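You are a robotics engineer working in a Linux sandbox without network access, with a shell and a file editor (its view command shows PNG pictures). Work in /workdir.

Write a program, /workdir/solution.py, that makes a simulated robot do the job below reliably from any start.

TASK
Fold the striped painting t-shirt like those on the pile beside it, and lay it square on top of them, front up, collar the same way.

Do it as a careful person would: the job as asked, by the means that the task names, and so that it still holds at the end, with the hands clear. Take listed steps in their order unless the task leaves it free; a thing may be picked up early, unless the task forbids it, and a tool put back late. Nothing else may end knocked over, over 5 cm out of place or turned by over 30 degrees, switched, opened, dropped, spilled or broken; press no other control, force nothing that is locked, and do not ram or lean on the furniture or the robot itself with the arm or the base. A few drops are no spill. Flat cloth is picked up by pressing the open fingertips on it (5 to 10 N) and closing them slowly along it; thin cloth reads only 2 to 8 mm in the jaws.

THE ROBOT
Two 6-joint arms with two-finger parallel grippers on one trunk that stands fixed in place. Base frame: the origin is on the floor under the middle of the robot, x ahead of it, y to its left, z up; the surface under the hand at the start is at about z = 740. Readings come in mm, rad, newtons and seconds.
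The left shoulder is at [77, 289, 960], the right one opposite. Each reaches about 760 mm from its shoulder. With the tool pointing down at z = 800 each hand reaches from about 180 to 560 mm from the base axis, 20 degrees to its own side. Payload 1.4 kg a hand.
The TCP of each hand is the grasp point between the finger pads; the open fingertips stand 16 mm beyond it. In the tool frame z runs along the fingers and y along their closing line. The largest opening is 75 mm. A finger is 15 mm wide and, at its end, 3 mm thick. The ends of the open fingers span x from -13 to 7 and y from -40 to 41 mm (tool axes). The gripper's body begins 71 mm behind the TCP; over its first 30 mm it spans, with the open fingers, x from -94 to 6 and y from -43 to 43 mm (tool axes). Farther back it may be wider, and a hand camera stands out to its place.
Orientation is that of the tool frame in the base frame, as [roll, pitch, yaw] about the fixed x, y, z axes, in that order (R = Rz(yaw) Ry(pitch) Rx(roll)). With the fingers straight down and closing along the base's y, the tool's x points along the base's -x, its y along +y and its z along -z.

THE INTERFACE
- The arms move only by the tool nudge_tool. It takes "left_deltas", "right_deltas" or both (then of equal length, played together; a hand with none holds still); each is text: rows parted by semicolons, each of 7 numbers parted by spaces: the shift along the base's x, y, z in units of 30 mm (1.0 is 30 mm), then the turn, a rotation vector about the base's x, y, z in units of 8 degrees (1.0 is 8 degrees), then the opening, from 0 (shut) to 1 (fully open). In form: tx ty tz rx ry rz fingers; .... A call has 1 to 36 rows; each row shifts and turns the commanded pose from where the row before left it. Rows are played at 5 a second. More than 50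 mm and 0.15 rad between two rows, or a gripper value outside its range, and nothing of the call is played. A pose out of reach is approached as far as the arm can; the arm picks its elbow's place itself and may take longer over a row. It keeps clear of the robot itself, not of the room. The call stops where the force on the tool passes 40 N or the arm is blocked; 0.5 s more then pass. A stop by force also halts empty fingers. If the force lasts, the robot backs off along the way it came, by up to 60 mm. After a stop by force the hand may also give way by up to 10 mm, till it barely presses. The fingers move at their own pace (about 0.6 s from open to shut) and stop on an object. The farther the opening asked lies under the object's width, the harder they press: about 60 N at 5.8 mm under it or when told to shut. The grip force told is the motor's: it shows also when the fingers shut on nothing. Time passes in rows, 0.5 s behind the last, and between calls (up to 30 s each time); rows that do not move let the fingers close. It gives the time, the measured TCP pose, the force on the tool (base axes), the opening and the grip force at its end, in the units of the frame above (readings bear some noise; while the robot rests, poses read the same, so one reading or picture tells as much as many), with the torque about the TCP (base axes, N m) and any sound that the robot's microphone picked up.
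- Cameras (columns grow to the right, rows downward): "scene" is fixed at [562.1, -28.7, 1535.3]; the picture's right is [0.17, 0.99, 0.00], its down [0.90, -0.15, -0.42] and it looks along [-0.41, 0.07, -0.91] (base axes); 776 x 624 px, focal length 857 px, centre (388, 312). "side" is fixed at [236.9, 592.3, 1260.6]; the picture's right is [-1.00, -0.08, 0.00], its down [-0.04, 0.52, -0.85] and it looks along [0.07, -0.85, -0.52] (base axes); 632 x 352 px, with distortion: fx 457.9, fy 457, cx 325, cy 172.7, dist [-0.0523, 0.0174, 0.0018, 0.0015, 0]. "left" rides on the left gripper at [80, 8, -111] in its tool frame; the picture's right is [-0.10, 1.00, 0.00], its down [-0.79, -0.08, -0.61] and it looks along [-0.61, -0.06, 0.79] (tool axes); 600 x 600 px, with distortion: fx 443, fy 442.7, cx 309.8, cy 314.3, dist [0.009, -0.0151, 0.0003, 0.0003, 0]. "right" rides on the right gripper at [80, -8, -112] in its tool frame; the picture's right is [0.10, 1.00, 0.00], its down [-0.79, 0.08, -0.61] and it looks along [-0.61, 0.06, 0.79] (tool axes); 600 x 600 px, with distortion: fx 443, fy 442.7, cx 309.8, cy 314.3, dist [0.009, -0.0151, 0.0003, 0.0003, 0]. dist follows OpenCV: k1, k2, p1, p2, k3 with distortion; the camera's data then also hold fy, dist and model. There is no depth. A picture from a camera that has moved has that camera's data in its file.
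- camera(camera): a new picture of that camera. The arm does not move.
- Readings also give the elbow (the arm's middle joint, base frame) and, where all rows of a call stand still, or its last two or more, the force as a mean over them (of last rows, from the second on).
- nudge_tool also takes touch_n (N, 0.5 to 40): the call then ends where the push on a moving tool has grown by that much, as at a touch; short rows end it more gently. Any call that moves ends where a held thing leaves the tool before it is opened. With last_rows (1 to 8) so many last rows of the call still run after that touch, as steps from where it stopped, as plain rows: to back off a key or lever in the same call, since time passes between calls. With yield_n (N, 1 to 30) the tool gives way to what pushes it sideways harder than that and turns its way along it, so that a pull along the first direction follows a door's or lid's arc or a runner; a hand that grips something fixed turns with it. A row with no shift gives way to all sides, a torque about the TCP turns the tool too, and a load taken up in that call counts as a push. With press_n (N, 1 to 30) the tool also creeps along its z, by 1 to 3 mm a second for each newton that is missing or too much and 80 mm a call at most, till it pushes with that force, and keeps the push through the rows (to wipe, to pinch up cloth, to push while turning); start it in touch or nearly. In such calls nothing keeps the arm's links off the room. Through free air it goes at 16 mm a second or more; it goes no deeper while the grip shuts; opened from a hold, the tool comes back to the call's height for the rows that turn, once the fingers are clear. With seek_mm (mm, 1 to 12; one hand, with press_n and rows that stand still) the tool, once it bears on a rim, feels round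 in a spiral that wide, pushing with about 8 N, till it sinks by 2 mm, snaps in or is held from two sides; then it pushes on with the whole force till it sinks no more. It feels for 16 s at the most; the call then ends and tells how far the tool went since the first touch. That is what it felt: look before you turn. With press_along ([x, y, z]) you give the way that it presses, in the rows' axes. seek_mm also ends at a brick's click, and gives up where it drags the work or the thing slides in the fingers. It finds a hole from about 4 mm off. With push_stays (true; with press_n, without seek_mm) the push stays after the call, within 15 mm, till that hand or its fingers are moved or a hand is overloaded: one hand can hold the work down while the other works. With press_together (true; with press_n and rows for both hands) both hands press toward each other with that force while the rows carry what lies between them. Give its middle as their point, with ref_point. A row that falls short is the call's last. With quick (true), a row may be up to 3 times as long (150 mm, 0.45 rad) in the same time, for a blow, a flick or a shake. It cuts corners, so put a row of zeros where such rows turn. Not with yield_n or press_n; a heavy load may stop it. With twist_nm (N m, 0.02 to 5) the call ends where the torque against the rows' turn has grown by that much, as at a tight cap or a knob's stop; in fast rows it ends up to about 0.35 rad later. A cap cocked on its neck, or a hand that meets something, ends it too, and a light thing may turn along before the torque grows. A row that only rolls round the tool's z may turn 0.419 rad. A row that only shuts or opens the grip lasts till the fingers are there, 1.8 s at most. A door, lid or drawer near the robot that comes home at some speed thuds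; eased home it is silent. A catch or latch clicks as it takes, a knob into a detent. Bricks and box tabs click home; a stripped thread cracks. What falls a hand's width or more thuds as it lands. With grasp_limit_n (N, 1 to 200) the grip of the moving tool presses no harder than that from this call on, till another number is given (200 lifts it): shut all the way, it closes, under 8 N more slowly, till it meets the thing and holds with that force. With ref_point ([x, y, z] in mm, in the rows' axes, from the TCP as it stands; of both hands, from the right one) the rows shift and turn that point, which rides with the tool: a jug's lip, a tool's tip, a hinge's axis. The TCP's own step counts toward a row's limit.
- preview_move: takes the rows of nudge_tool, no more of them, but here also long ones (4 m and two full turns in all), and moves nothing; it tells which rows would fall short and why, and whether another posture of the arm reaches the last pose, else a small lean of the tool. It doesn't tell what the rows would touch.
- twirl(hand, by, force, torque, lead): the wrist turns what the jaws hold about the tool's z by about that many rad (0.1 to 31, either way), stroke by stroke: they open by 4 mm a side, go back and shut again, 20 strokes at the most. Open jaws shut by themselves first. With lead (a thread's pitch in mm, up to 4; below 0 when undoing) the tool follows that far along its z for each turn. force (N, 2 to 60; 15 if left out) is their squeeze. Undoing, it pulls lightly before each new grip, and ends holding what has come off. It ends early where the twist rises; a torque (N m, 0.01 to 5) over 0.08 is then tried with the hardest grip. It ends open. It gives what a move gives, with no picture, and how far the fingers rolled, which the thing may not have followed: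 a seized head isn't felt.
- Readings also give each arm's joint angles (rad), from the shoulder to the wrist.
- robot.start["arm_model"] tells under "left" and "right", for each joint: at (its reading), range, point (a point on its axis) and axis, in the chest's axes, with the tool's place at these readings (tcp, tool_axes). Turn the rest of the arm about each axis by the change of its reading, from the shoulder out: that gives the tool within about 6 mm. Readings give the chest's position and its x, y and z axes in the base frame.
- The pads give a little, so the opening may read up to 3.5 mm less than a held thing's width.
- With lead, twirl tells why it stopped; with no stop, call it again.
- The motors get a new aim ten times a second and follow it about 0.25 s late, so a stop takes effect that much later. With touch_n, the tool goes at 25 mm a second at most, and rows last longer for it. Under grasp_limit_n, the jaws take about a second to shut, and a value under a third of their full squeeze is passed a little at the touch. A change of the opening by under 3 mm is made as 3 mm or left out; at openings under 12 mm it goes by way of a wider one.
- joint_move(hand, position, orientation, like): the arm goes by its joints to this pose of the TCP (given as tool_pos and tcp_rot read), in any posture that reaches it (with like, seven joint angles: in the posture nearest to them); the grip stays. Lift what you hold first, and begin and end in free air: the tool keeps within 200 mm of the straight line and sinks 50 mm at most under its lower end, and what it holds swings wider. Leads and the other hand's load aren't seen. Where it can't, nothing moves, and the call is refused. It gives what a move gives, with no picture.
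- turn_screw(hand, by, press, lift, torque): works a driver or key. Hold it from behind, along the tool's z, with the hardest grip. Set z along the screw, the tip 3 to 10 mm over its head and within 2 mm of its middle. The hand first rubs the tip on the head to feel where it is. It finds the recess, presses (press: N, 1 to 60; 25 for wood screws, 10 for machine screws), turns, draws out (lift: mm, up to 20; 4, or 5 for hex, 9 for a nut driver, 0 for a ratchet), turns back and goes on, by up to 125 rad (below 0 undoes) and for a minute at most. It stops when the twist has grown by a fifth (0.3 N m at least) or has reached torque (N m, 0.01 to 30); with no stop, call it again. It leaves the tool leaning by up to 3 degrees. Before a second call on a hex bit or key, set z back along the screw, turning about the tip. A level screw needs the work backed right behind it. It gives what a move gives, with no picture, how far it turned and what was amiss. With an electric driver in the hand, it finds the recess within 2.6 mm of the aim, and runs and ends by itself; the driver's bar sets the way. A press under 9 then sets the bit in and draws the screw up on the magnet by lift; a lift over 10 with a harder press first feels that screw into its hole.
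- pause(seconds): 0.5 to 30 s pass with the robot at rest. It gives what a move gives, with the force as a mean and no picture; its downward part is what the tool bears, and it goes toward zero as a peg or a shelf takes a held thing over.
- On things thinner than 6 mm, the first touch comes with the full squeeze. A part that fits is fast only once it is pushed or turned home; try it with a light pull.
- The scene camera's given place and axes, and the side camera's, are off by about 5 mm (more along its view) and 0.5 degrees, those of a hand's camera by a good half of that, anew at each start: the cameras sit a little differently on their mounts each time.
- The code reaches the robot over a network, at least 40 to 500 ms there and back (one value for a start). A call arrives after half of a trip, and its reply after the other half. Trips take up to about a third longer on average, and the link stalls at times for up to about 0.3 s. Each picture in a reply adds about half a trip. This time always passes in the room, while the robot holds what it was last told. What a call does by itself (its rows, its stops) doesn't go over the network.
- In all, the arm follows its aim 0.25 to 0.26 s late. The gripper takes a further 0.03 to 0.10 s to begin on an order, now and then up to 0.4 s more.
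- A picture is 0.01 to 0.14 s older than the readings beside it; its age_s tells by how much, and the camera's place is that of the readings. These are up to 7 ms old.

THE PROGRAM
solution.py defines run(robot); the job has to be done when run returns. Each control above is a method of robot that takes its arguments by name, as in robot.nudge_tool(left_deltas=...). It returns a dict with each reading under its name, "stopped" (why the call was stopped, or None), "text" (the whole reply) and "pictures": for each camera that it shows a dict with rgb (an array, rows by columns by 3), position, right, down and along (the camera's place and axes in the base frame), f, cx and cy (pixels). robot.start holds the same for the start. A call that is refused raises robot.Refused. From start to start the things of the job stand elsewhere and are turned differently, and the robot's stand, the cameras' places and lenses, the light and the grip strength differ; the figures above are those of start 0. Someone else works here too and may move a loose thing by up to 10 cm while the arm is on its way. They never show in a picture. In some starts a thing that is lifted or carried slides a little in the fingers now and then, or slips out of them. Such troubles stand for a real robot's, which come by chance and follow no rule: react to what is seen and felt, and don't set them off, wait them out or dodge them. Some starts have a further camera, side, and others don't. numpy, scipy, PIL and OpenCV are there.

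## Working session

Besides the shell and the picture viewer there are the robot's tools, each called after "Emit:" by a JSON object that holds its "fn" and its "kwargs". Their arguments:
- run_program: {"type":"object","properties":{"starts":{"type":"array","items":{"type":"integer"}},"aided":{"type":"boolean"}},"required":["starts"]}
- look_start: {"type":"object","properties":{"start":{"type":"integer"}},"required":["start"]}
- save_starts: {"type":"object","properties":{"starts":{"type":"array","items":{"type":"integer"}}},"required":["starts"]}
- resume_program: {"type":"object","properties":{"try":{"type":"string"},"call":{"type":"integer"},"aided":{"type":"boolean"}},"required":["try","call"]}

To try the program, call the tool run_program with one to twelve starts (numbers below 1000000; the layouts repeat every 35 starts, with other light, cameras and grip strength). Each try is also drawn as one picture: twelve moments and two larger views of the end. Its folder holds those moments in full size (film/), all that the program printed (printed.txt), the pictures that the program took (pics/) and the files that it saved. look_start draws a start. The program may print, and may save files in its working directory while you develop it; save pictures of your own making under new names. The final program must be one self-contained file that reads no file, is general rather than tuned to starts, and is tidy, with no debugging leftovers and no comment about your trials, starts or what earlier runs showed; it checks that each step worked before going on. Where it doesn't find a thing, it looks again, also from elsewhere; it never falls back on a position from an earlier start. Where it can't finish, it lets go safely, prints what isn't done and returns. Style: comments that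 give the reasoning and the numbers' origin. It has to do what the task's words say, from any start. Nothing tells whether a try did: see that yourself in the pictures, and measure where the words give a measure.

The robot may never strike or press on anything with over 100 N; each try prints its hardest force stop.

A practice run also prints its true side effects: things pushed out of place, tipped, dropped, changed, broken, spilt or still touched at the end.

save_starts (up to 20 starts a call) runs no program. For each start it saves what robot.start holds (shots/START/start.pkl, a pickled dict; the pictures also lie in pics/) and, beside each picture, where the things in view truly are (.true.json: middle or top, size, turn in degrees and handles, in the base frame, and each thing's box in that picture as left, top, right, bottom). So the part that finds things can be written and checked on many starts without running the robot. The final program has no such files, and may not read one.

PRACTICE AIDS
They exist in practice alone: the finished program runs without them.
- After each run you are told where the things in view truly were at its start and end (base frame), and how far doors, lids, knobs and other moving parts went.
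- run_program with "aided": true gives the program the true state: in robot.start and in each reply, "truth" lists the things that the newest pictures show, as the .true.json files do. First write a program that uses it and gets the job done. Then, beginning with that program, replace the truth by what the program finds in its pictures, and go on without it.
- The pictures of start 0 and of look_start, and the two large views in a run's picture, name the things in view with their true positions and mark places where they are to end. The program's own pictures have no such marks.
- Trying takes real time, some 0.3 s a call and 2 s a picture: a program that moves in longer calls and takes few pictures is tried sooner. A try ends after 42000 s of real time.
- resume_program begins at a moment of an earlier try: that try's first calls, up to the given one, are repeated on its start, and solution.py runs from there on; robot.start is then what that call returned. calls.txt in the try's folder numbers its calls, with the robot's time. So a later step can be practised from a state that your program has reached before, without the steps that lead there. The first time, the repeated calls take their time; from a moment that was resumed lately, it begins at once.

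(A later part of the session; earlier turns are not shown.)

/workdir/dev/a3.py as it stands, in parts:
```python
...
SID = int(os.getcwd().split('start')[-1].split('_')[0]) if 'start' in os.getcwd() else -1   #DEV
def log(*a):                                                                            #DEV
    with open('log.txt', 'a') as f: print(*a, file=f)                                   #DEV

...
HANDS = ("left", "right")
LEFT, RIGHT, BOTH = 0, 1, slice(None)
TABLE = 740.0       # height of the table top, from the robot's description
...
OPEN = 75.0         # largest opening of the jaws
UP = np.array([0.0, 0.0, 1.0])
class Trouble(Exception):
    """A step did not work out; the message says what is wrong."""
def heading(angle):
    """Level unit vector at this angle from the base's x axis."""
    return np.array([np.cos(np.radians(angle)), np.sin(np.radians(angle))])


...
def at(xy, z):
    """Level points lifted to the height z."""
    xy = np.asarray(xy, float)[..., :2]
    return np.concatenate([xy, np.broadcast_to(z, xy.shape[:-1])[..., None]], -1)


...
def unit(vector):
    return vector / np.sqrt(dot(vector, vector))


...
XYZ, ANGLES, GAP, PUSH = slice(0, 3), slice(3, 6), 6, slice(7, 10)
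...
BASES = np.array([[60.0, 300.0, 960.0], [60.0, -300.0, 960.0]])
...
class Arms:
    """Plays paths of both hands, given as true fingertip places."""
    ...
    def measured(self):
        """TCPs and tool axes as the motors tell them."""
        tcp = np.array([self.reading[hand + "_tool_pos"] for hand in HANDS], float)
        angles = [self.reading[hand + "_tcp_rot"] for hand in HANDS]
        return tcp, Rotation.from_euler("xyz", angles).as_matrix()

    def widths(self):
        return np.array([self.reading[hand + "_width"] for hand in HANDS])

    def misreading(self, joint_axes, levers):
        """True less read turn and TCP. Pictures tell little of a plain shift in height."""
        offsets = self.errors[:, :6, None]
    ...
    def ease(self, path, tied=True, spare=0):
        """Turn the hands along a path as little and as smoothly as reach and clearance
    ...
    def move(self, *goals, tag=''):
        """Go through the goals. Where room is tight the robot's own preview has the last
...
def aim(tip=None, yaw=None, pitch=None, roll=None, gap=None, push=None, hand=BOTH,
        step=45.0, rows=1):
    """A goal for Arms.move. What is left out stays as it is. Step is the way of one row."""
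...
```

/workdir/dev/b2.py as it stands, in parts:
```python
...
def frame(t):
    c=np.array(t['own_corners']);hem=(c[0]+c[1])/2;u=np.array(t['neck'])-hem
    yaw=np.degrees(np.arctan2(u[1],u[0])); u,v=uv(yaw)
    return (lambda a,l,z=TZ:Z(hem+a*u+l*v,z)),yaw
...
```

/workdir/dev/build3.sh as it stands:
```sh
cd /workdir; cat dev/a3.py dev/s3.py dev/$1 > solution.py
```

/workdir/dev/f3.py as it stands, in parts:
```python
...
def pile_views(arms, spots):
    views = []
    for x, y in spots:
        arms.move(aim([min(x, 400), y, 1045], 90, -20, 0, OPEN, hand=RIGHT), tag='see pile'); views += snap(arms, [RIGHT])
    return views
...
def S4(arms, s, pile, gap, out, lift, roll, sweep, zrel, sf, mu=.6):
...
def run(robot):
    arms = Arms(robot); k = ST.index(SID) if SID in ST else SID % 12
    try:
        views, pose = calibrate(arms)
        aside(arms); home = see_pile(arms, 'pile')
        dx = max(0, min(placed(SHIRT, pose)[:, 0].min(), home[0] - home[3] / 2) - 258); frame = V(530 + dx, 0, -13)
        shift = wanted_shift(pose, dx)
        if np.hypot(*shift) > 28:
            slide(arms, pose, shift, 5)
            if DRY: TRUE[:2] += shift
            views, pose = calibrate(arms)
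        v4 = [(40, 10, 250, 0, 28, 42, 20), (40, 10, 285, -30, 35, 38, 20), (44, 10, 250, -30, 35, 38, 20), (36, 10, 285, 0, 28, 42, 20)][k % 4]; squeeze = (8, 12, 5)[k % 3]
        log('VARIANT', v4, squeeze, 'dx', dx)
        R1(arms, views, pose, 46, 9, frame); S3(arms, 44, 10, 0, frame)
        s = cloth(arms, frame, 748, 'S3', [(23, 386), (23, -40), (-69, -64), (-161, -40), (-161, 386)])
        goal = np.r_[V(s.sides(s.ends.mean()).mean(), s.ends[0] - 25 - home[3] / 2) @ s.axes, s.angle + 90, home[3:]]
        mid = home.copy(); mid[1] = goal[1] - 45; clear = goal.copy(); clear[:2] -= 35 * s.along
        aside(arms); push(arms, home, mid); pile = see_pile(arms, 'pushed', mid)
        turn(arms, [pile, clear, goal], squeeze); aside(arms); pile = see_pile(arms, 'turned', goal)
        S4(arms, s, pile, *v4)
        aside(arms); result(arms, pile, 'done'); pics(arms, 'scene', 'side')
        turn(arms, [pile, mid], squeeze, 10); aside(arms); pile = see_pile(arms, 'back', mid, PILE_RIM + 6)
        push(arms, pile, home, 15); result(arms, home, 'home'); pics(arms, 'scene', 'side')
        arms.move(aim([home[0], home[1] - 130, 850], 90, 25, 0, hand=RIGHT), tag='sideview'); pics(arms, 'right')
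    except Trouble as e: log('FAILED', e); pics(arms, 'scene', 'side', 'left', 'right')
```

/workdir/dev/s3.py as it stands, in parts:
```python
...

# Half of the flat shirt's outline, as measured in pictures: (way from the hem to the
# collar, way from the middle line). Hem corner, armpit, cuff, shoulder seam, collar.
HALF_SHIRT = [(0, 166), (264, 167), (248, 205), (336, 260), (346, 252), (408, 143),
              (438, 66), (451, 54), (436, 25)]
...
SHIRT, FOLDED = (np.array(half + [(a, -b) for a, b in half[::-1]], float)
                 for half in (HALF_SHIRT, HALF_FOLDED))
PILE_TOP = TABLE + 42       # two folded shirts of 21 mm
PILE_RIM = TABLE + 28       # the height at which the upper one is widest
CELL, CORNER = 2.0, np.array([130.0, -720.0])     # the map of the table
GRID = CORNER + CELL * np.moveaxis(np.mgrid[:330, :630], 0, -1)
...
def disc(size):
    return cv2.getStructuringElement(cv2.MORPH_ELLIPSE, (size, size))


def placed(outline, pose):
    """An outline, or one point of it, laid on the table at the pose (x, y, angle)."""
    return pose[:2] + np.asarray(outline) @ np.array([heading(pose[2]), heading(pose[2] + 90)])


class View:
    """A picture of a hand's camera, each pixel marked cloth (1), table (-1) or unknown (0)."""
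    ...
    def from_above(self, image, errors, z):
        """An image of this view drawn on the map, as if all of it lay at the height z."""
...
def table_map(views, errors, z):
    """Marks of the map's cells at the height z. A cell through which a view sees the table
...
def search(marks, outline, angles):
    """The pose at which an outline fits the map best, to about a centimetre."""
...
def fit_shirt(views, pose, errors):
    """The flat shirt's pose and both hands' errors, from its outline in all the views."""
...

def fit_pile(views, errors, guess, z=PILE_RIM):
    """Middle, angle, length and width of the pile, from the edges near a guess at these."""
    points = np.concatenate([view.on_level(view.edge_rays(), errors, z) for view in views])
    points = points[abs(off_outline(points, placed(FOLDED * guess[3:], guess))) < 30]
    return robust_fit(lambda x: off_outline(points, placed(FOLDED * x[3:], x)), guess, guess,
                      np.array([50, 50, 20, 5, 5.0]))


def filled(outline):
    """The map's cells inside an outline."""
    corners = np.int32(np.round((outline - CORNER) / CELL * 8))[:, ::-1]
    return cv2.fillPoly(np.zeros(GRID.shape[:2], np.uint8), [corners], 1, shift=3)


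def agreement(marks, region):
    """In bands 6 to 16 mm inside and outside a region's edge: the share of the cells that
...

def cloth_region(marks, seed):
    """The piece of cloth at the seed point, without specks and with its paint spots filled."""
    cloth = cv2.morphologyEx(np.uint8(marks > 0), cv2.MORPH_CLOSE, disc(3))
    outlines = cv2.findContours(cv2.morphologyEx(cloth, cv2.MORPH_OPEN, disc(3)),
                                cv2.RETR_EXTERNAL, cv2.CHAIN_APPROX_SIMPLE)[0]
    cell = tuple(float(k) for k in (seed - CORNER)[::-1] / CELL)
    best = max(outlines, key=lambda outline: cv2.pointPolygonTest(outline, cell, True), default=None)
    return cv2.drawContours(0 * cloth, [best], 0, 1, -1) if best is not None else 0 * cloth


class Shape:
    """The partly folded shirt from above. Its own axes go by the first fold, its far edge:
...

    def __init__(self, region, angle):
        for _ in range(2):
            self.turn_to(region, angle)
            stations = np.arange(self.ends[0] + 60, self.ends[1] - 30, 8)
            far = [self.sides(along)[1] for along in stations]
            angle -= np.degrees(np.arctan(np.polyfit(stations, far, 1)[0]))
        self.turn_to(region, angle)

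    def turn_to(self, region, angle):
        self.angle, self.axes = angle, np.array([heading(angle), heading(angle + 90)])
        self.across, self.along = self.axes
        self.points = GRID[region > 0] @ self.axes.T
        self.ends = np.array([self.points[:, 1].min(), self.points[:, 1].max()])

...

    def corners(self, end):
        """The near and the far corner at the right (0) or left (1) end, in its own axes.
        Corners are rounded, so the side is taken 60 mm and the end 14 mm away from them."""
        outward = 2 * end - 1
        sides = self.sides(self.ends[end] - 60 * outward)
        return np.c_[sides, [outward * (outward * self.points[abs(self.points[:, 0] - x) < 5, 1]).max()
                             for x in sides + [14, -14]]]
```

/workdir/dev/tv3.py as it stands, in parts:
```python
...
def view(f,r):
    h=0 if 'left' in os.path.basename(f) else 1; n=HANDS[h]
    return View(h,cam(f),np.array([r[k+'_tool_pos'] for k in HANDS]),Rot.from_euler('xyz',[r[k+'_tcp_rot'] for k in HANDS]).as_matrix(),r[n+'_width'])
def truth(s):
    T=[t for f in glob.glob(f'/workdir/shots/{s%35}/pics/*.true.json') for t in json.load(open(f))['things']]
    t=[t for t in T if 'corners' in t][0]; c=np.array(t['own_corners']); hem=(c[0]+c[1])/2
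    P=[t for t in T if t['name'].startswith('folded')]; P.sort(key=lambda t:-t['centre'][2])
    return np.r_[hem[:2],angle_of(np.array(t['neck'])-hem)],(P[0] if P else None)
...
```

```bash
cd /workdir && python3 - <<'E'
s=open('dev/s3.py').read()
def rep(a,b):
    global s
    assert s.count(a)==1,a
    s=s.replace(a,b)
rep('''def fit_pile(views, errors, guess, z=PILE_RIM):''','''def fit_pile(views, errors, guess, z):''')
rep('''def cloth_region(marks, seed):''','''def striped(views, errors, z, outline):
    """The share of the cloth inside an outline that is blue."""
    inside = filled(outline) > 0
    blue, cloth = (sum(view.from_above(image(view), errors, z)[inside].sum() for view in views)
                   for image in (lambda view: view.stripes, lambda view: view.marks > 0))
    return blue / (cloth + 1)


def cloth_region(marks, seed):''')
rep('''    def __init__(self, region, angle):
        for _ in range(2):
            self.turn_to(region, angle)
''','''    def __init__(self, region, angle):
        self.region = region
        for _ in range(2):
            self.turn_to(angle)
''')
rep('''        self.turn_to(region, angle)

    def turn_to(self, region, angle):''','''        self.turn_to(angle)

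    def turn_to(self, angle):''')
rep("GRID[region > 0] @ self.axes.T","GRID[self.region > 0] @ self.axes.T")
rep('''    def corners(self, end):''','''    def widths(self):
        return np.array([np.ptp(self.sides(along))
                         for along in np.linspace(self.ends[0] + 50, self.ends[1] - 25, 5)])

    def corners(self, end):''')
open('dev/s3.py','w').write(s.rstrip()+'\n\n\n')
E
cat > dev/f4.py <<'E'
DRY = globals().get('DRY', False)                                                       #DEV
NTOP, TRUTH = [0], {}                                                                   #DEV
def note(reply):                                                                        #DEV
    for t in reply.get('truth') or []:                                                  #DEV
        if isinstance(t, dict): TRUTH[t['name'] + ('' if 'corners' in t else ' up' if t['centre'][2] > 760 else ' low')] = t   #DEV
    return reply                                                                        #DEV
def truth(tag):                                                                         #DEV
    for n, t in sorted(TRUTH.items()):                                                  #DEV
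        if 'shirt' in n: log('    TRUTH', tag, n[-4:], *[np.array(t[k]).ravel().round() for k in ('centre', 'yaw', 'tilt', 'own_corners', 'neck', 'top_z') if k in t])   #DEV
    TRUTH.clear()                                                                       #DEV
def pics(arms, *cs):                                                                    #DEV
    for c in cs:                                                                        #DEV
        try: note(arms.robot.camera(camera=c))                                          #DEV
        except arms.robot.Refused: pass                                                 #DEV
def savetop(arms, views, z, name, region=None):                                         #DEV
    W = np.array([v.from_above(cv2.erode(np.float32(v.marks != 0), disc(3)) + .002, arms.errors, z) for v in views])   #DEV
    W = W / np.array([1 + (np.linalg.norm(GRID - v.camera(arms.errors)[0][:2], axis=2) / 200) ** 6 for v in views])   #DEV
    im = (np.array([v.from_above(v.rgb, arms.errors, z) for v in views]) * W[..., None]).sum(0) / (W.sum(0)[..., None] + 1e-12)   #DEV
    im = cv2.resize(np.uint8(np.clip(im, 0, 255)), None, fx=2, fy=2, interpolation=cv2.INTER_CUBIC)   #DEV
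    if region is not None: cv2.drawContours(im, [2 * c for c in cv2.findContours(region, 0, 1)[0]], -1, (0, 255, 0), 1)   #DEV
    NTOP[0] += 1; cv2.imwrite('top%02d_%s.png' % (NTOP[0], name), im[::-1, ::-1, ::-1])   #DEV
    pickle.dump((arms.errors, [(v.hand, v.tcp, v.axes) for v in views]), open('top%02d.pkl' % NTOP[0], 'wb'))   #DEV
FAKE = {}                                                                               #DEV
# --------------------------------------------------------------------------------------
# Looking
# --------------------------------------------------------------------------------------

def pair(middle, z, angle, span):
    """Places for both hands, the left one on the side that the angle points to."""
    return at(middle + np.outer([0.5, -0.5], span * heading(angle)), z)


def snap(arms, hands=(LEFT, RIGHT)):
    """A new view from each of these hands."""
    pictures = [arms.robot.camera(camera=HANDS[k])["pictures"][HANDS[k]] for k in hands]
    return [View(k, picture, *arms.measured(), arms.widths()[k])
            for k, picture in zip(hands, pictures)]


def look(arms, middle, angle, span, gaps):
    """Views from both sides of a place, from 260 mm up. The fingers hide a part of each,
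    and another part with another gap."""
    views = []
    for gap in gaps:
        arms.move(aim(pair(middle, 1000, angle + 90, span), np.add([-90, 90], angle), 0, 0, gap, 0), tag='look')
        views += snap(arms)
    return views


def look_down(arms, places):
    """Views from the right hand alone, the only one that reaches over the pile."""
    arms.move(aim([360, 240, 1000], -45, 0, 0, hand=LEFT), tag='aside')
    views = []
    for x, y in places:
        arms.move(aim([min(x, 400), y, 1045], 90, -20, 0, OPEN, hand=RIGHT), tag='see pile')
        views += snap(arms, [RIGHT])
    return views


def find_shirt(arms):
    """The flat shirt's pose, and the views that show it. Its outline also calibrates the
    hands, so it is seen in postures like those of the work."""
    for middle in ([410, 30], [410, 130], [380, -80]):
        views = look(arms, middle, 0, 410, [OPEN])
        pose = search(table_map(views, arms.errors, TABLE + 2), SHIRT, range(-180, 180, 6))
        arms.move(aim([[540, 210, 880], [350, 60, 900]], [-45, 30], [15, 20], 0), tag='cal')
        views += snap(arms)
        arms.move(aim([[400, 190, 950], [400, -130, 950]], [-20, 20], 0, 0),
                  aim([[390, 10, 900], [520, -130, 880]], [-45, 45], [25, 15], 0), tag='cal')
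        views += snap(arms)
        if DRY: return TRUE.copy(), views                                               #DEV
        pose, errors = fit_shirt(views, *fit_shirt(views, pose, arms.errors))
        seen, alike = agreement(table_map(views, errors, TABLE + 2), filled(placed(SHIRT, pose)))
        log('    SHIRT', pose, 'agree %.2f %.2f' % (seen, alike), np.degrees(errors[:, :6]).ravel()); truth('shirt')   #DEV
        if seen > 0.5 and alike > 0.88:
            arms.errors = errors
            savetop(arms, views, TABLE + 2, 'cal', filled(placed(SHIRT, pose)))          #DEV
            return pose, views
    raise Trouble("no shirt lies flat on the table")


def find_pile(arms, shirt, expected=None, z=PILE_RIM):
    """The pile as (x, y, angle of its collar, length, width). Shirt is the region of the
    map to leave out. It is looked for where it is expected, then ever farther round."""
    tours = [[(370, -300), (370, -470)], [(300, -570), (400, -390), (400, -180)]]
    size = np.array([228.0, 188.0]) if expected is None else expected[3:]
    if expected is not None:
        tours.insert(0, expected[:2] + [(20, 0), (20, -70)])
    views = []
    for tour in tours:
        views += look_down(arms, tour)
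        if DRY: return FAKE['pile'].copy()                                              #DEV
        marks = table_map(views, arms.errors, z) * (1 - cv2.dilate(shirt, disc(9)))
        pose = search(marks, FOLDED * size, range(-180, 180, 6))
        # The outline is nearly the same either way round, but the collar's end is plain.
        end = np.array([(70, -60), (95, -60), (95, 60), (70, 60)])
        ahead, behind = (striped(views, arms.errors, z, placed(way * end, pose)) for way in (1, -1))
        pose[2] = (pose[2] + 180 * (ahead > behind) + 180) % 360 - 180
        pile = fit_pile(views, arms.errors, np.r_[pose, size], z)
        region = filled(placed(FOLDED * pile[3:], pile))
        seen, alike = agreement(marks, region)
        log('    PILE', pile, 'meant', expected, 'agree %.2f %.2f stripes %.2f %.2f' % (seen, alike, ahead, behind)); truth('pile'); savetop(arms, views, z + 10, 'pile', region)   #DEV
        if seen > 0.7 and alike > 0.75:
            return pile if expected is None else np.r_[pile[:3], size]
    raise Trouble("the pile is not to be seen on the right")


def survey(arms, frame, pile):
    """The shape of the partly folded shirt, which was laid down at the frame."""
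    for shift in ([0, 0], [-30, -70], [-30, 70]):
        views = look(arms, placed((-135, 145), frame) + shift, frame[2], 470, [0, OPEN])
        marks = table_map(views, arms.errors, TABLE + 7)
        marks[filled(placed(FOLDED * (pile[3:] + 12), pile)) > 0] = -1
        region = cloth_region(marks, placed((-70, 170), frame))
        if DRY: region = filled(placed(np.array(FAKE['shape'], float), frame))           #DEV
        seen, _ = agreement(marks, region)
        pics(arms, 'scene', 'side'); savetop(arms, views, TABLE + 10, 'shape', region); log('    seen %.2f area %.0f' % (seen, region.sum() * CELL ** 2)); truth('shape')   #DEV
        # Even as a strip it covers more than 400 by 160 mm.
        if DRY: seen = 1                                                                 #DEV
        if seen > 0.9 and region.sum() * CELL ** 2 > 400 * 160:
            s = Shape(region, frame[2]); log('    SHAPE angle %.1f' % s.angle, 'ends', s.ends, 'corners', s.corners(0).ravel(), s.corners(1).ravel(), 'widths', s.widths())   #DEV
            return Shape(region, frame[2])
    raise Trouble("the shirt does not lie as it should")


# --------------------------------------------------------------------------------------
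# Handling cloth
# --------------------------------------------------------------------------------------

def pinch(arms, spots, angles, gap, force, via, check, shift=0, least=1.5):
    """Both hands press on the cloth at the spots and close, moving by the shift as they do.
    Check gets the views from just above and returns the spots, corrected. A grip thinner
    than least has too few layers, and is tried again, wider and harder."""
    shift = shift + np.zeros((2, 2))
    stages = ((spots, TABLE + 36, 0), (spots, TABLE, force), (spots + shift, TABLE, force))
    states = np.array([aim(at(xy, z), *angles, gap, -push * UP)[0] for xy, z, push in stages])
    angles = arms.ease(states, tied=False)[1, :, ANGLES]
    log('    pinch', spots.ravel(), angles.ravel())                                      #DEV
    # A pitched finger stands on an edge of its end, and a pressing arm draws in a little.
    lean = np.sin(np.radians(angles[:, 1]))
    z = TABLE + 1 + np.maximum(7 * lean, -16 * lean)
    lead = (5 - 14 * np.maximum(lean, 0))[:, None] * unit(spots - BASES[:, :2])
    arms.move(via, aim(at(spots + lead, z + 36), *angles.T, gap), tag='hover')
    spots = check(snap(arms))
    hands = np.array([LEFT, RIGHT])
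    for more in (0, 3, 5):
        xy, low = (spots + lead)[hands], z[hands]
        again = [aim(at(xy, low + 2), push=0, hand=hands, rows=2),
                 aim(at(xy, low + 12), gap=gap + 2 * more, hand=hands, rows=3)] if more else []
        arms.move(*again, aim(at(xy, low + 16), *angles[hands].T, hand=hands),
                  aim(at(xy, low), push=-(force + more) * UP, hand=hands, rows=3), aim(),
                  aim(at(xy + shift[hands], low), gap=0, hand=hands, rows=6), aim(), tag='pinch')
        pics(arms, 'left', 'right'); log('    GRIP', arms.widths())                      #DEV
        hands = np.flatnonzero(arms.widths() < least)
        if not len(hands):
            break
    if arms.widths().min() < 1:
        raise Trouble("the fingers got no hold of the shirt")
    arms.holding = True
    return spots + shift


def pinch_edge(arms, shape, edges, inward, angles, force, via):
    """A grip on the very edge, which leaves no curl: one finger stands on the table 10 mm
    outside it and sweeps it against the other, which stays on the cloth."""
    spots = edges + 12 * inward

    def check(views):
        log('    HOVER agree %.2f %.2f' % agreement(table_map(views, arms.errors, TABLE + 5), shape.region))   #DEV
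        if DRY: return spots                                                             #DEV
        if agreement(table_map(views, arms.errors, TABLE + 5), shape.region)[1] < 0.6:
            raise Trouble("the shirt has been moved")
        return spots

    return pinch(arms, spots, angles, 44, force, via, check, shift=18 * inward)


def release(arms, sweep=(0, 0)):
    """Open a little, so that the fingers miss the table, slip off the cloth and rise."""
    arms.holding = False
    pics(arms, 'scene', 'left', 'right')                                                 #DEV
    tips = arms.state[:, XYZ] + at(sweep, 0)
    arms.move(aim(gap=28), aim(tips, step=14), aim(tips + 70 * UP), tag='release')


def let_go(arms):
    """From anywhere: set down what is held, open, and rise clear of the things."""
    tips = arms.state[:, XYZ].copy()
    arms.holding = False
    if arms.widths().max() < 15:
        tips[:, 2] = np.minimum(tips[:, 2], PILE_TOP + 40)
    lifted = at(tips, np.maximum(tips[:, 2] + 60, 880))
    arms.move(aim(tips + 8 * UP, push=0, step=25, rows=2), aim(gap=40, rows=2), aim(lifted, step=25), tag='let go')


def slide_shirt(arms, pose, shift, inner):
    """Draw the flat shirt along under the open fingers, held as near the hem as the table
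    allows. Friction holds the soft arms back by a tenth of the way."""
    lines = [placed([(a, side) for a in range(28, 300, 4)], pose) for side in (135, -135)]
    spots = np.array([line[np.argmax(line[:, 0] + shift[0] > inner)] for line in lines])
    ends, low = spots + 1.1 * shift, TABLE + 7
    log('    SLIDE', shift, spots.ravel())                                               #DEV
    arms.move(aim(at(spots + [40, 0], 860), [-10, 10], -20, 0, 50), aim(at(spots, low + 20)),
              aim(at(spots, low), push=-5 * UP, rows=3), aim(), aim(at(ends, low), step=10), aim(),
              aim(at(ends, low + 20), push=0, rows=3), aim(at(ends + [70, 0], 880)), tag='slide')
    if DRY: TRUE[:2] += shift                                                            #DEV


def lay_down(length, drag):
    """(way, height) of the hands that lay a hanging cloth flat. It hangs as a chain whose
    pull is the friction (0.5) of the part that lies, and is dragged a little to stay taut."""
    part = np.array([0.06, 0.15, 0.26, 0.38, 0.5, 0.66])
    pull, hanging = 0.5 * part * length, (1 - part) * length
    way = part * length + pull * np.arcsinh(hanging / pull) + drag * np.minimum(1, 2 * part)
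    return zip(way, np.hypot(hanging, pull) - pull)


# --------------------------------------------------------------------------------------
# Moving the pile
# --------------------------------------------------------------------------------------

TURN_Y = -205.0       # the pile is turned here, as far right as the left hand reaches it
PILE_FOOT = TABLE + 6     # fingertips at this height meet the lower shirt, which bears the rest


def push_pile(arms, pile, goal):
    """The right hand pushes the pile sideways with both fingers, whose tips lead."""
    way = np.sign(goal[1] - pile[1])

    def spot(pose, room, z, **more):
        tip = placed((3, -way * (pile[4] / 2 + 7 + room)), pose)
        return aim(at(tip, z), pose[2] - 90 * way, hand=RIGHT, **more)

    arms.move(spot(pile, 30, 900, pitch=0, roll=0, gap=OPEN), spot(pile, 30, 810, pitch=-15),
              spot(pile, 30, PILE_FOOT, rows=3), spot(goal, -3, PILE_FOOT, step=20), aim(rows=2),
              spot(goal, 22, PILE_FOOT + 2), spot(goal, 30, 880), tag='push')
    FAKE['pile'] = np.array(goal)                                                        #DEV


def carry_pile(arms, poses):
    """Both hands clamp the pile by its sides and slide it through the poses. The backs of
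    the left fingers slope by 30 degrees, so that hand is pitched further than that."""
    def sides(pose, room, z, squeeze=0, **more):
        half = pose[4] / 2 + 8 + room
        push = np.outer([-squeeze, squeeze], at(heading(pose[2] + 90), 0))
        return aim(at(placed([(0, half), (0, -half)], pose), z), pose[2] - 90, [VAR['lean'], -12], 0,
                   [0, OPEN], push, **more)

    first, last = poses[0], poses[-1]
    between = [a + (b - a) * part for a, b in zip(poses, poses[1:])
               for part in np.linspace(0, 1, 2 + int(abs(b - a)[2] / 6))[1:]]
    F = VAR['squeeze']                                                                   #DEV
    arms.move(sides(first, 42, 900), sides(first, 28, 810), sides(first, 28, PILE_FOOT, rows=3),
              sides(first, 0, PILE_FOOT, step=10), sides(first, 0, PILE_FOOT, F, rows=3), aim(), tag='clamp')
    pics(arms, 'scene', 'side'); truth('clamped')                                        #DEV
    arms.move(*[sides(pose, 0, PILE_FOOT, F, step=16) for pose in between], aim(), tag='turn')
    # The pile's friction holds the soft arms back; the readings tell by how much.
    lag = at(arms.state[:, XYZ] - arms.pose()[0], 0)
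    arms.move(aim(arms.state[:, XYZ] + lag, rows=2), aim(), tag='lag')
    pics(arms, 'scene', 'side'); truth('turned')                                         #DEV
    arms.move(sides(last, 0, PILE_FOOT, rows=3), sides(last, 24, PILE_FOOT, step=12),
              sides(last, 32, 810), sides(last, 42, 890), tag='unclamp')
    FAKE['pile'] = np.array(last)                                                        #DEV


# --------------------------------------------------------------------------------------
# The job
# --------------------------------------------------------------------------------------

class Job:
    """The steps in their order. Each looks for itself, so that it can be tried again."""

    def __init__(self, robot):
        self.arms = Arms(robot)
        self.pile = None      # where the pile was last seen
        self.home = None      # where it stood before it was moved
        self.frame = None     # where the first fold is laid: (x, y) at the collar, and angle
        self.inner = None     # the least x at which fingers press on the table

    def attempt(self, step, tries=3):
        for left in range(tries)[::-1]:
            try:
                return step()
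            except Trouble as trouble:
                log('TROUBLE', step.__name__, trouble); pics(self.arms, 'scene', 'side', 'left', 'right')   #DEV
                let_go(self.arms)
                if not left:
                    raise

    def grips(self, pose):
        """Two points of the right fold line, near the hem and near the shoulder."""
        return placed([(along, -self.pile[4] / 2) for along in (30, 385)], pose)

    def place_shirt(self):
        """Find both things, and slide the shirt till the hands reach its right fold line."""
        for _ in range(3):
            pose, views = find_shirt(self.arms)
            self.pile = find_pile(self.arms, filled(placed(SHIRT, pose)), self.pile)
            pile = placed(FOLDED * self.pile[3:], self.pile)
            if self.frame is None:
                # The table is taken to end 45 mm short of the nearest thing on it. The
                # near sleeve will reach 300 mm from the fold.
                edge = min(placed(SHIRT, pose)[:, 0].min(), pile[:, 0].min()) - 45
                self.inner = max(218, edge + 20)
                self.frame = np.array([max(530, edge + 318), 0, -13])
            shifts = np.moveaxis(np.mgrid[-140:141:4, -140:141:4], 0, -1).reshape(-1, 2)
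            near, far = (grip + shifts for grip in self.grips(pose))
            room = placed(SHIRT, pose)[:, 1].min() + shifts[:, 1] - pile[:, 1].max()
            lack = np.maximum([np.hypot(*(far - BASES[RIGHT, :2]).T) - 570, -160 - near[:, 1],
                               5 * (self.inner - near[:, 0]), 5 * (15 - room)], 0)
            # Cloth follows well toward the hem; sideways it is more apt to ruck.
            shift = shifts[((lack ** 2).sum(0) + shifts ** 2 @ [0.02, 0.4]).argmin()]
            if np.hypot(*shift) < 28:
                return pose, views
            slide_shirt(self.arms, pose, shift, self.inner)
        raise Trouble("the shirt stays out of reach")

    def fold_first_side(self):
        """Lift the shirt by its right fold line, turn it a quarter, and lay it down away
        from the robot. It then lies face down, collar to the right, that side folded in."""
        arms = self.arms
        pose, views = self.place_shirt()

        def check(close_views):
            if DRY: return self.grips(pose)                                              #DEV
            found, errors = fit_shirt(views + close_views, pose, arms.errors)
            marks = table_map(close_views, errors, TABLE + 2)
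            log('    HOVER', found, 'agree %.2f %.2f' % agreement(marks, filled(placed(SHIRT, found))))   #DEV
            if agreement(marks, filled(placed(SHIRT, found)))[1] < 0.85:
                raise Trouble("the shirt has been moved")
            arms.errors = errors
            return self.grips(found)

        # Front and back together read 3 mm; with the front alone the shirt would shear.
        spots, yaw = self.grips(pose), pose[2] + np.array([-12, 10])
        via = aim(at(spots + [[30, 70], [0, -50]], 850), yaw, 0, 0, 46)
        middle = pinch(arms, spots, (yaw, 0, 0), 46, 9, via, check, least=2.4).mean(0)
        span, first_yaw = np.hypot(*(spots[0] - spots[1])) + 2, arms.state[:, 3]

        def hold(middle, z, turned=1, pitch=0, **more):
            angle = (pose[2] + 180) * (1 - turned) + (self.frame[2] + 90) * turned
            last_yaw = np.array([-100, -73] if turned == 1 and z < 900 else [-80, -45])
            return aim(pair(middle, z, angle, span), first_yaw * (1 - turned) + last_yaw * turned,
                       pitch, 16 * (z > 1000), push=0, step=38, **more)

        def short_of_fold(way):
            return placed((-way, span / 2), self.frame)

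        # The body hangs 240 mm from the grips, the sleeve 340 mm. Lifted clear, the sleeve
        # swings to the near side and touches down first.
        body = HALF_SHIRT[0][1] + self.pile[4] / 2 - 19
        arms.move(hold(middle, 785, 0, None, rows=2), hold(middle + [0, 50], 850, 0.2),
                  hold((middle + [380, 90]) / 2, 910, 0.42),
                  hold(short_of_fold(150) - [20, 90], 970, 0.68), hold(short_of_fold(302), 1085),
                  hold(short_of_fold(327), 1092), aim(), hold(short_of_fold(290), TABLE + body + 12),
                  *[hold(short_of_fold(290 - way), TABLE + z) for way, z in lay_down(body, 285 - body)],
                  hold(short_of_fold(0), TABLE + 22), tag='R1')
        release(arms)
        FAKE['shape'] = [(23, 386), (23, -40), (-120, -62), (-315, 47), (-262, 140), (-229, 125), (-229, 386)]   #DEV

    def fold_second_side(self):
        """Fold the near side over by its hem corner and its cuff, to the pile's width."""
        arms = self.arms
        shape = survey(arms, self.frame, self.pile)
        if shape.widths().max() < self.pile[4] + 25:
            return
        (near, end), (far, _) = shape.corners(1)
        outermost = shape.points @ [-1, -0.25]
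        cuff = shape.points[outermost > outermost.max() - 3].mean(0)
        edges = np.array([(near, end - 13), cuff])
        flaps = np.array([far, shape.sides(cuff[1])[1]]) - edges[:, 0] - self.pile[4] + VAR['flap']
        edges, yaw = edges @ shape.axes, shape.angle + np.array([-90, 90])
        log('    edges', edges.ravel(), 'flaps', flaps)                                   #DEV
        via = aim(at(edges + 30 * shape.across, 860), yaw, 0, 0, 44)
        grips = pinch_edge(arms, shape, edges, shape.across, (yaw, 0, 0), 7, via)
        # An edge travels twice its flap; the grips are 34 mm in, before and after.
        ways = 2 * flaps - 68
        arch = ((0.03, 0.13), (0.25, 0.31), (0.5, 0.36), (0.78, 0.23), (1, 0))
        arms.move(*[aim(at(grips + np.outer(part * ways, shape.across),
                           TABLE + np.array([14, 18]) + rise * ways), push=0, step=25)
                    for part, rise in arch], tag='S3')
        release(arms)
        FAKE['shape'] = [(23, 386), (23, -40), (-69, -64), (-161, -40), (-161, 386)]     #DEV

    def bring_pile(self):
        """Set the pile in line with the strip, collar to collar. Returns the strip."""
        arms = self.arms
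        for left in range(6)[::-1]:
            strip = survey(arms, self.frame, self.pile)
            pile = self.pile = find_pile(arms, strip.region, self.pile)
            if self.home is None:
                self.home = pile
            middle = strip.sides(strip.ends.mean()).mean()
            goal = np.r_[[middle, strip.ends[0] - 20 - pile[3] / 2] @ strip.axes,
                         strip.angle + 90, pile[3:]]
            off = abs(np.r_[strip.axes @ (pile - goal)[:2], pile[2] - goal[2]])
            log('    OFF', strip.axes @ (pile - goal)[:2], pile[2] - goal[2])             #DEV
            if (off < np.multiply([7, 14, 3.5], 1 if left > 1 else 2)).all():
                return strip
            if pile[1] < TURN_Y - 35:
                self.pile = np.r_[pile[0], TURN_Y, pile[2:]]
                push_pile(arms, pile, self.pile)
            else:
                self.pile = goal
                clear = goal - np.r_[45 * strip.along, 0, 0, 0]    # room for its corners to swing
                carry_pile(arms, [pile, clear, goal] if off[2] > 15 else [pile, goal])
        raise Trouble("the pile could not be set in line with the shirt")

    def fold_onto_pile(self):
        """Drag the strip by its shoulders till the hem lies on the pile's collar end, then
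        bring the shoulders back over it. That makes the last fold in place, front up."""
        arms = self.arms
        strip, pile = self.bring_pile(), self.pile
        corners = strip.corners(0)
        corners[:, 1] = corners[:, 1].mean()
        corners, yaw = corners @ strip.axes, np.array([-45, 42])
        angles = (strip.angle + yaw, [20, 8], VAR['roll'])
        via = aim(at(corners + [[-30, 110], [0, 0]], 880), *angles, 44)
        grips = pinch_edge(arms, strip, corners, heading(strip.angle + yaw + 90).T, angles, 8, via)
        middle, span = grips.mean(0), np.hypot(*(grips[0] - grips[1]))
        aside = middle @ strip.across - strip.sides(strip.ends.mean()).mean()
        # How far the hem trails the hands, by the chain of lay_down.
        length, lift = strip.ends[1] - middle @ strip.along, VAR['lift']
        hanging = np.arange(50, length - 5)
        pull = 0.6 * (length - hanging)
        trail = np.interp(lift, np.hypot(hanging, pull) - pull,
                          length - hanging + pull * np.arcsinh(hanging / pull)) + VAR['trail']
        log('    S4 length %.0f span %.0f aside %.0f trail %.0f' % (length, span, aside, trail))   #DEV

        def hold(middle, z, angle, yaw, pitch, roll=0, step=30, **more):
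            return aim(pair(middle, z, angle + 180, span), np.add(angle, yaw), pitch, roll,
                       push=0, step=step, **more)

        def over(way, z, *angles, **more):
            """Over the pile, this far in from its collar end."""
            return hold(placed((pile[3] / 2 - way, -aside), pile), PILE_TOP + z, pile[2] - 90,
                        *angles, **more)

        arms.move(hold(middle, 785, strip.angle, yaw, None, rows=2),
                  hold(middle - 4 * strip.along, 900, strip.angle, yaw, [30, 12]),
                  hold(middle - 15 * strip.along, 990, strip.angle, yaw, [35, 15]),
                  over(60, lift, yaw, [45, 15]), over(22 + trail, lift, yaw, [55, 15], step=22), tag='drag')
        pics(arms, 'scene', 'side', 'right'); truth('drag')                              #DEV
        end, last_yaw = VAR['end'], [-10, 40]
        arms.move(over(240, 200, yaw, [50, 15]), over(end + 140, 175, [-35, 42], [40, 15], -10),
                  over(end + 60, 100, last_yaw, [25, 12], -30),
                  over(end, 38, last_yaw, [20, 12], -30, step=22), tag='S4')
        # Swept forward, the fingers lay the collar flat instead of leaving it standing.
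        release(arms, 35 * heading(pile[2]))

    def check_stack(self):
        """The most that the shirt stands out over the pile's edges."""
        arms, pile = self.arms, self.pile
        views = look_down(arms, pile[:2] + [(20, 70), (20, -20), (20, -100)])
        if DRY: return 0                                                                 #DEV
        region = cloth_region(table_map(views, arms.errors, PILE_TOP + 8), pile[:2])
        points = (GRID[region > 0] - pile[:2]) @ np.array([heading(pile[2]), heading(pile[2] + 90)]).T
        pics(arms, 'scene', 'side'); truth('done')                                       #DEV
        log('    RESULT', points.min(0) + pile[3:] / 2, points.max(0) - pile[3:] / 2); savetop(arms, views, PILE_TOP + 20, 'done', filled(placed(FOLDED * pile[3:], pile)))   #DEV
        return (abs(points) - pile[3:] / 2).max()

    def return_pile(self):
        """Turn the pile back and push it to where it stood."""
        arms, home = self.arms, self.home
        for _ in range(5):
            pile, off = self.pile, abs(self.pile - home)
            if pile[1] > TURN_Y - 35 and (off[0] > 15 or off[2] > 8):
                self.pile = np.r_[home[0], TURN_Y, home[2:]]
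                carry_pile(arms, [pile, self.pile])
            elif off[1] > 15:
                self.pile = np.r_[pile[0], home[1:]]
                push_pile(arms, pile, self.pile)
            else:
                break
            self.pile = find_pile(arms, np.zeros(GRID.shape[:2], np.uint8), self.pile, PILE_TOP)
        off = abs(self.pile - home)
        if np.hypot(*off[:2]) > 40 or off[2] > 20:
            raise Trouble("the pile is not back in its place")


def run(robot):
    k = ST.index(SID) if SID in ST else SID % 12                                         #DEV
    VAR.update({n: v[k // d % len(v)] for n, (d, v) in VARIANTS.items()}); log('VARIANT', VAR)   #DEV
    if DRY: FAKE['pile'] = np.array([*PILE0[:2], 1, 227, 187.])                          #DEV
    camera = robot.camera; robot.camera = lambda **k: note(camera(**k))                  #DEV
    job = Job(robot)
    try:
        job.attempt(job.fold_first_side)
        job.attempt(job.fold_second_side)
        job.attempt(job.fold_onto_pile)
        if job.check_stack() > 25:
            print("Not done: the shirt does not lie square on the pile.")
    except (Trouble, robot.Refused) as trouble:
        log('FAILED', trouble)                                                           #DEV
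        print("Not done: the shirt is not folded on the pile, as %s." % trouble)
    try:
        if job.home is not None:
            job.attempt(job.return_pile, tries=2)
    except (Trouble, robot.Refused) as trouble:
        log('FAILED', trouble)                                                           #DEV
        print("Not done: the pile is not put back, as %s." % trouble)
    if job.home is not None:                                                             #DEV
        job.check_stack(); h = job.home                                                  #DEV
        job.arms.move(aim([h[0], h[1] - 130, 850], 90, 25, 0, hand=RIGHT), tag='sideview'); pics(job.arms, 'right')   #DEV
VAR = {}                                                                                #DEV
ST = [1, 2, 7, 8, 5, 22, 18, 17, 3, 9, 25, 4]                                           #DEV
VARIANTS = dict(roll=(1, (6, 12)), lift=(2, (250, 275)), squeeze=(1, (3, 5, 8)), lean=(6, (37, 43)), trail=(1, (28,)), end=(1, (45,)), flap=(1, ([-1, -3],)))   #DEV
E
bash dev/build3.sh f4.py && python3 dev/dry3.py 1,2,7,8,5,22,18,17,3,9,25,4 '!!|FAILED|SLIDE|TROUBLE' 2>&1 | cut -c1-220
```

```text
numpy/_core/fromnumeric.py:3860: RuntimeWarning: Mean of empty slice.
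  return _methods._mean(a, axis=axis, dtype=dtype,
numpy/_core/_methods.py:144: RuntimeWarning: invalid value encountered in divide
  ret = ret.dtype.type(ret / rcount)
1 time 209 cpu 6.5
2 time 210 cpu 6.3
7 time 232 cpu 6.8
    SLIDE [-48 -28] [266.5 199.5 273.4 -74.7]
8 time 234 cpu 6.9
    SLIDE [-40  -8] [261.5 192.8 258.5 -77.5]
5 time 233 cpu 6.7
    SLIDE [-88  -4] [ 309.6  121.8  321.3 -167.3]
22 time 209 cpu 5.8
18 time 212 cpu 5.7
17 time 231 cpu 6.5
    SLIDE [-52 -40] [271.1 214.2 277.4 -64.2]
3 time 232 cpu 6.6
    SLIDE [-40   8] [ 269.3   54.   293.5 -214.9]
9 time 231 cpu 6.6
    SLIDE [-60 -44] [328.7 234.6 328.3 -35.6]
!! clamp slack/stand/table/gap [ 1. 12. 24. 16.] rows [8, 19, 26, 13] of 27 end [ 354. -153.  746.  -14.   42.   -0.  552. -199.  746.  -13.    6.    0.]
25 time 210 cpu 5.8
4 time 233 cpu 6.9
    SLIDE [-68 -28] [289.7 218.6 288.5 -53.8]
```

```bash
cd /workdir && grep "^\.\.\|^!!" /tmp/dry/start7/log.txt | sed 's/slack.stand.table.gap//' | grep -v "see pile\|aside\|look\|cal" | cut -c1-190; grep "S4 len" /tmp/dry/start{7,1}/log.txt; python3 dev/dry3.py 0,6,10,11,12,13,14,15,16,19,20,21,23,24,26,27,28,29,30,31,32,33,34 '!!|FAILED|SLIDE|TROUBLE' 2>/dev/null | cut -c1-200 | grep -v "time"
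```

```text
.. slide  [ 8. 28. 52. 94.] rows [7, 24, 16, 25] of 32 end [ 284.  169.  880.  -10.  -20.    0.  291. -105.  880.   10.  -20.   -0.]
.. hover  [ 5. 50. 75. 14.] rows [11, 15, 15, 15] of 16 end [221. -66. 783.   2. -21.  -2. 566.   9. 780.  23.  36.   3.]
.. pinch  [12. 13. 53. 16.] rows [1, 6, 4, 1] of 13 end [221. -66. 747.   1. -19.  -0. 566.   9. 744.  23.  28.   0.]
.. R1  [ 7. 38. 74. 16.] rows [5, 0, 0, 0] of 42 end [ 610.  348.  762. -103.   -3.    5.  530.    0.  762.  -77.   -4.    6.]
.. release  [  8. 322.  89. 172.] rows [3, 2, 1, 0] of 4 end [ 610.  348.  832. -105.   -5.    7.  530.    0.  832.  -78.   -6.    8.]
.. hover  [  8.  45. 111. 112.] rows [5, 7, 7, 7] of 8 end [ 407.  415.  778. -103.   -3.   -0.  249.  118.  777.   77.    1.   -1.]
.. pinch  [ 8. 43. 75. 95.] rows [4, 3, 3, 3] of 12 end [ 424.  411.  742. -103.   -2.   -0.  267.  114.  741.   77.    0.    0.]
.. S3  [ 7. 65. 86. 98.] rows [13, 0, 0, 4] of 14 end [ 482.  395.  754. -103.   -2.   -0.  486.   58.  758.   80.   12.  -12.]
.. release  [  7. 263.  88. 149.] rows [3, 1, 0, 0] of 4 end [ 482.  395.  824. -103.   -2.   -0.  486.   58.  828.   81.   13.  -15.]
.. push  [  8. 130.  60. 418.] rows [10, 38, 40, 44] of 45 end [ 360.  240. 1000.  -46.    1.    1.  335. -335.  880.  -89.  -15.   -0.]
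.. clamp  [  8. 118.  37.  65.] rows [8, 35, 28, 34] of 36 end [ 328. -104.  746.  -89.   37.    0.  332. -306.  746.  -89.  -12.    0.]
.. turn  [ 8. 19. 33. 15.] rows [18, 14, 15, 15] of 20 end [ 320. -153.  746.  -14.   38.   -3.  518. -199.  746.  -13.   -2.    0.]
.. lag  [ 8. 11. 47. 21.] rows [1, 1, 0, 0] of 3 end [ 283. -145.  746.  -23.   27.   -8.  558. -207.  746.  -13.    7.    0.]
.. unclamp  [ 7. 11. 62. 16.] rows [1, 5, 0, 9] of 10 end [ 279. -144.  890.  -17.   30.   -4.  559. -209.  890.  -16.   12.   10.]
.. hover  [  7. 117. 106.  42.] rows [6, 11, 12, 12] of 13 end [372.  -0. 779. -58.  20.   6. 539. -37. 779.  28.  22.   6.]
.. pinch  [ 10. 105.  75.  37.] rows [0, 3, 3, 10] of 12 end [388.  10. 743. -58.  20.   6. 530. -22. 743.  29.  17.   6.]
.. drag  [  6. 131.  96.  16.] rows [12, 0, 0, 1] of 25 end [ 313. -311. 1057.  -61.   64.   -4.  455. -344. 1057.   27.   20.   -3.]
.. S4  [  8.  83. 125.  15.] rows [2, 14, 14, 10] of 15 end [ 364.  -93.  820.  -19.   24.  -34.  505. -126.  820.   26.    8.  -26.]
.. release  [  7.  82. 123.  15.] rows [5, 0, 3, 5] of 6 end [372. -59. 890. -18.  26. -35. 513. -92. 890.  30.  12. -24.]
.. clamp  [ 7. 11. 37. 16.] rows [17, 19, 26, 13] of 27 end [ 320. -153.  746.  -16.   37.   -4.  518. -199.  746.  -13.   -2.    0.]
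.. turn  [ 8. 24. 37. 18.] rows [0, 1, 0, 0] of 26 end [ 328. -104.  746.  -89.   37.    0.  332. -306.  746.  -89.  -12.    0.]
.. lag  [ 61. 123.  37.  95.] rows [0, 1, 0, 0] of 3 end [ 322.  -64.  746.  -89.   37.    0.  344. -330.  746.  -89.  -12.    0.]
.. unclamp  [ 47. 122.  37. 102.] rows [9, 6, 0, 2] of 10 end [ 327.  -62.  890.  -89.   37.    0.  333. -348.  890.  -89.  -12.    0.]
.. push  [  8. 125.  60.  93.] rows [0, 8, 10, 6] of 28 end [ 360.  240. 1000.  -45.    1.    1.  331. -244.  880.   91.  -15.    0.]
.. sideview  [  8. 142. 185. 481.] rows [5, 5, 5, 0] of 6 end [ 360.  240. 1000.  -45.    1.    1.  330. -505.  850.   75.   16.    3.]
/tmp/dry/start7/log.txt:    S4 length 410 span 145 aside 0 trail 247
/tmp/dry/start1/log.txt:    S4 length 410 span 145 aside 0 trail 275
    SLIDE [-40  -8] [ 258.2  161.4  260.1 -110.5]
    SLIDE [-56   0] [ 314.9  143.8  300.9 -125.8]
    SLIDE [-52 -16] [272.6 204.4 273.3 -65.8]
    SLIDE [-32 -12] [274.9 256.5 252.7 -12.7]
    SLIDE [-76   0] [ 296.   114.9  305.3 -159.9]
    SLIDE [-52   0] [306.9 239.4 272.3 -28.5]
    SLIDE [-80  -4] [ 301.1   89.   324.6 -191.6]
    SLIDE [-72  -8] [ 291.8  133.1  300.4 -145.2]
    SLIDE [-72   0] [ 290.7  112.5  302.8 -164.7]
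    SLIDE [-28   0] [ 257.7  145.7  259.3 -124.3]
    SLIDE [-68 -12] [ 287.2  143.6  296.2 -132.8]
    SLIDE [-40   0] [ 298.8  166.2  273.  -102.6]
    SLIDE [-52 -20] [271.8 181.7 277.2 -92.5]
```

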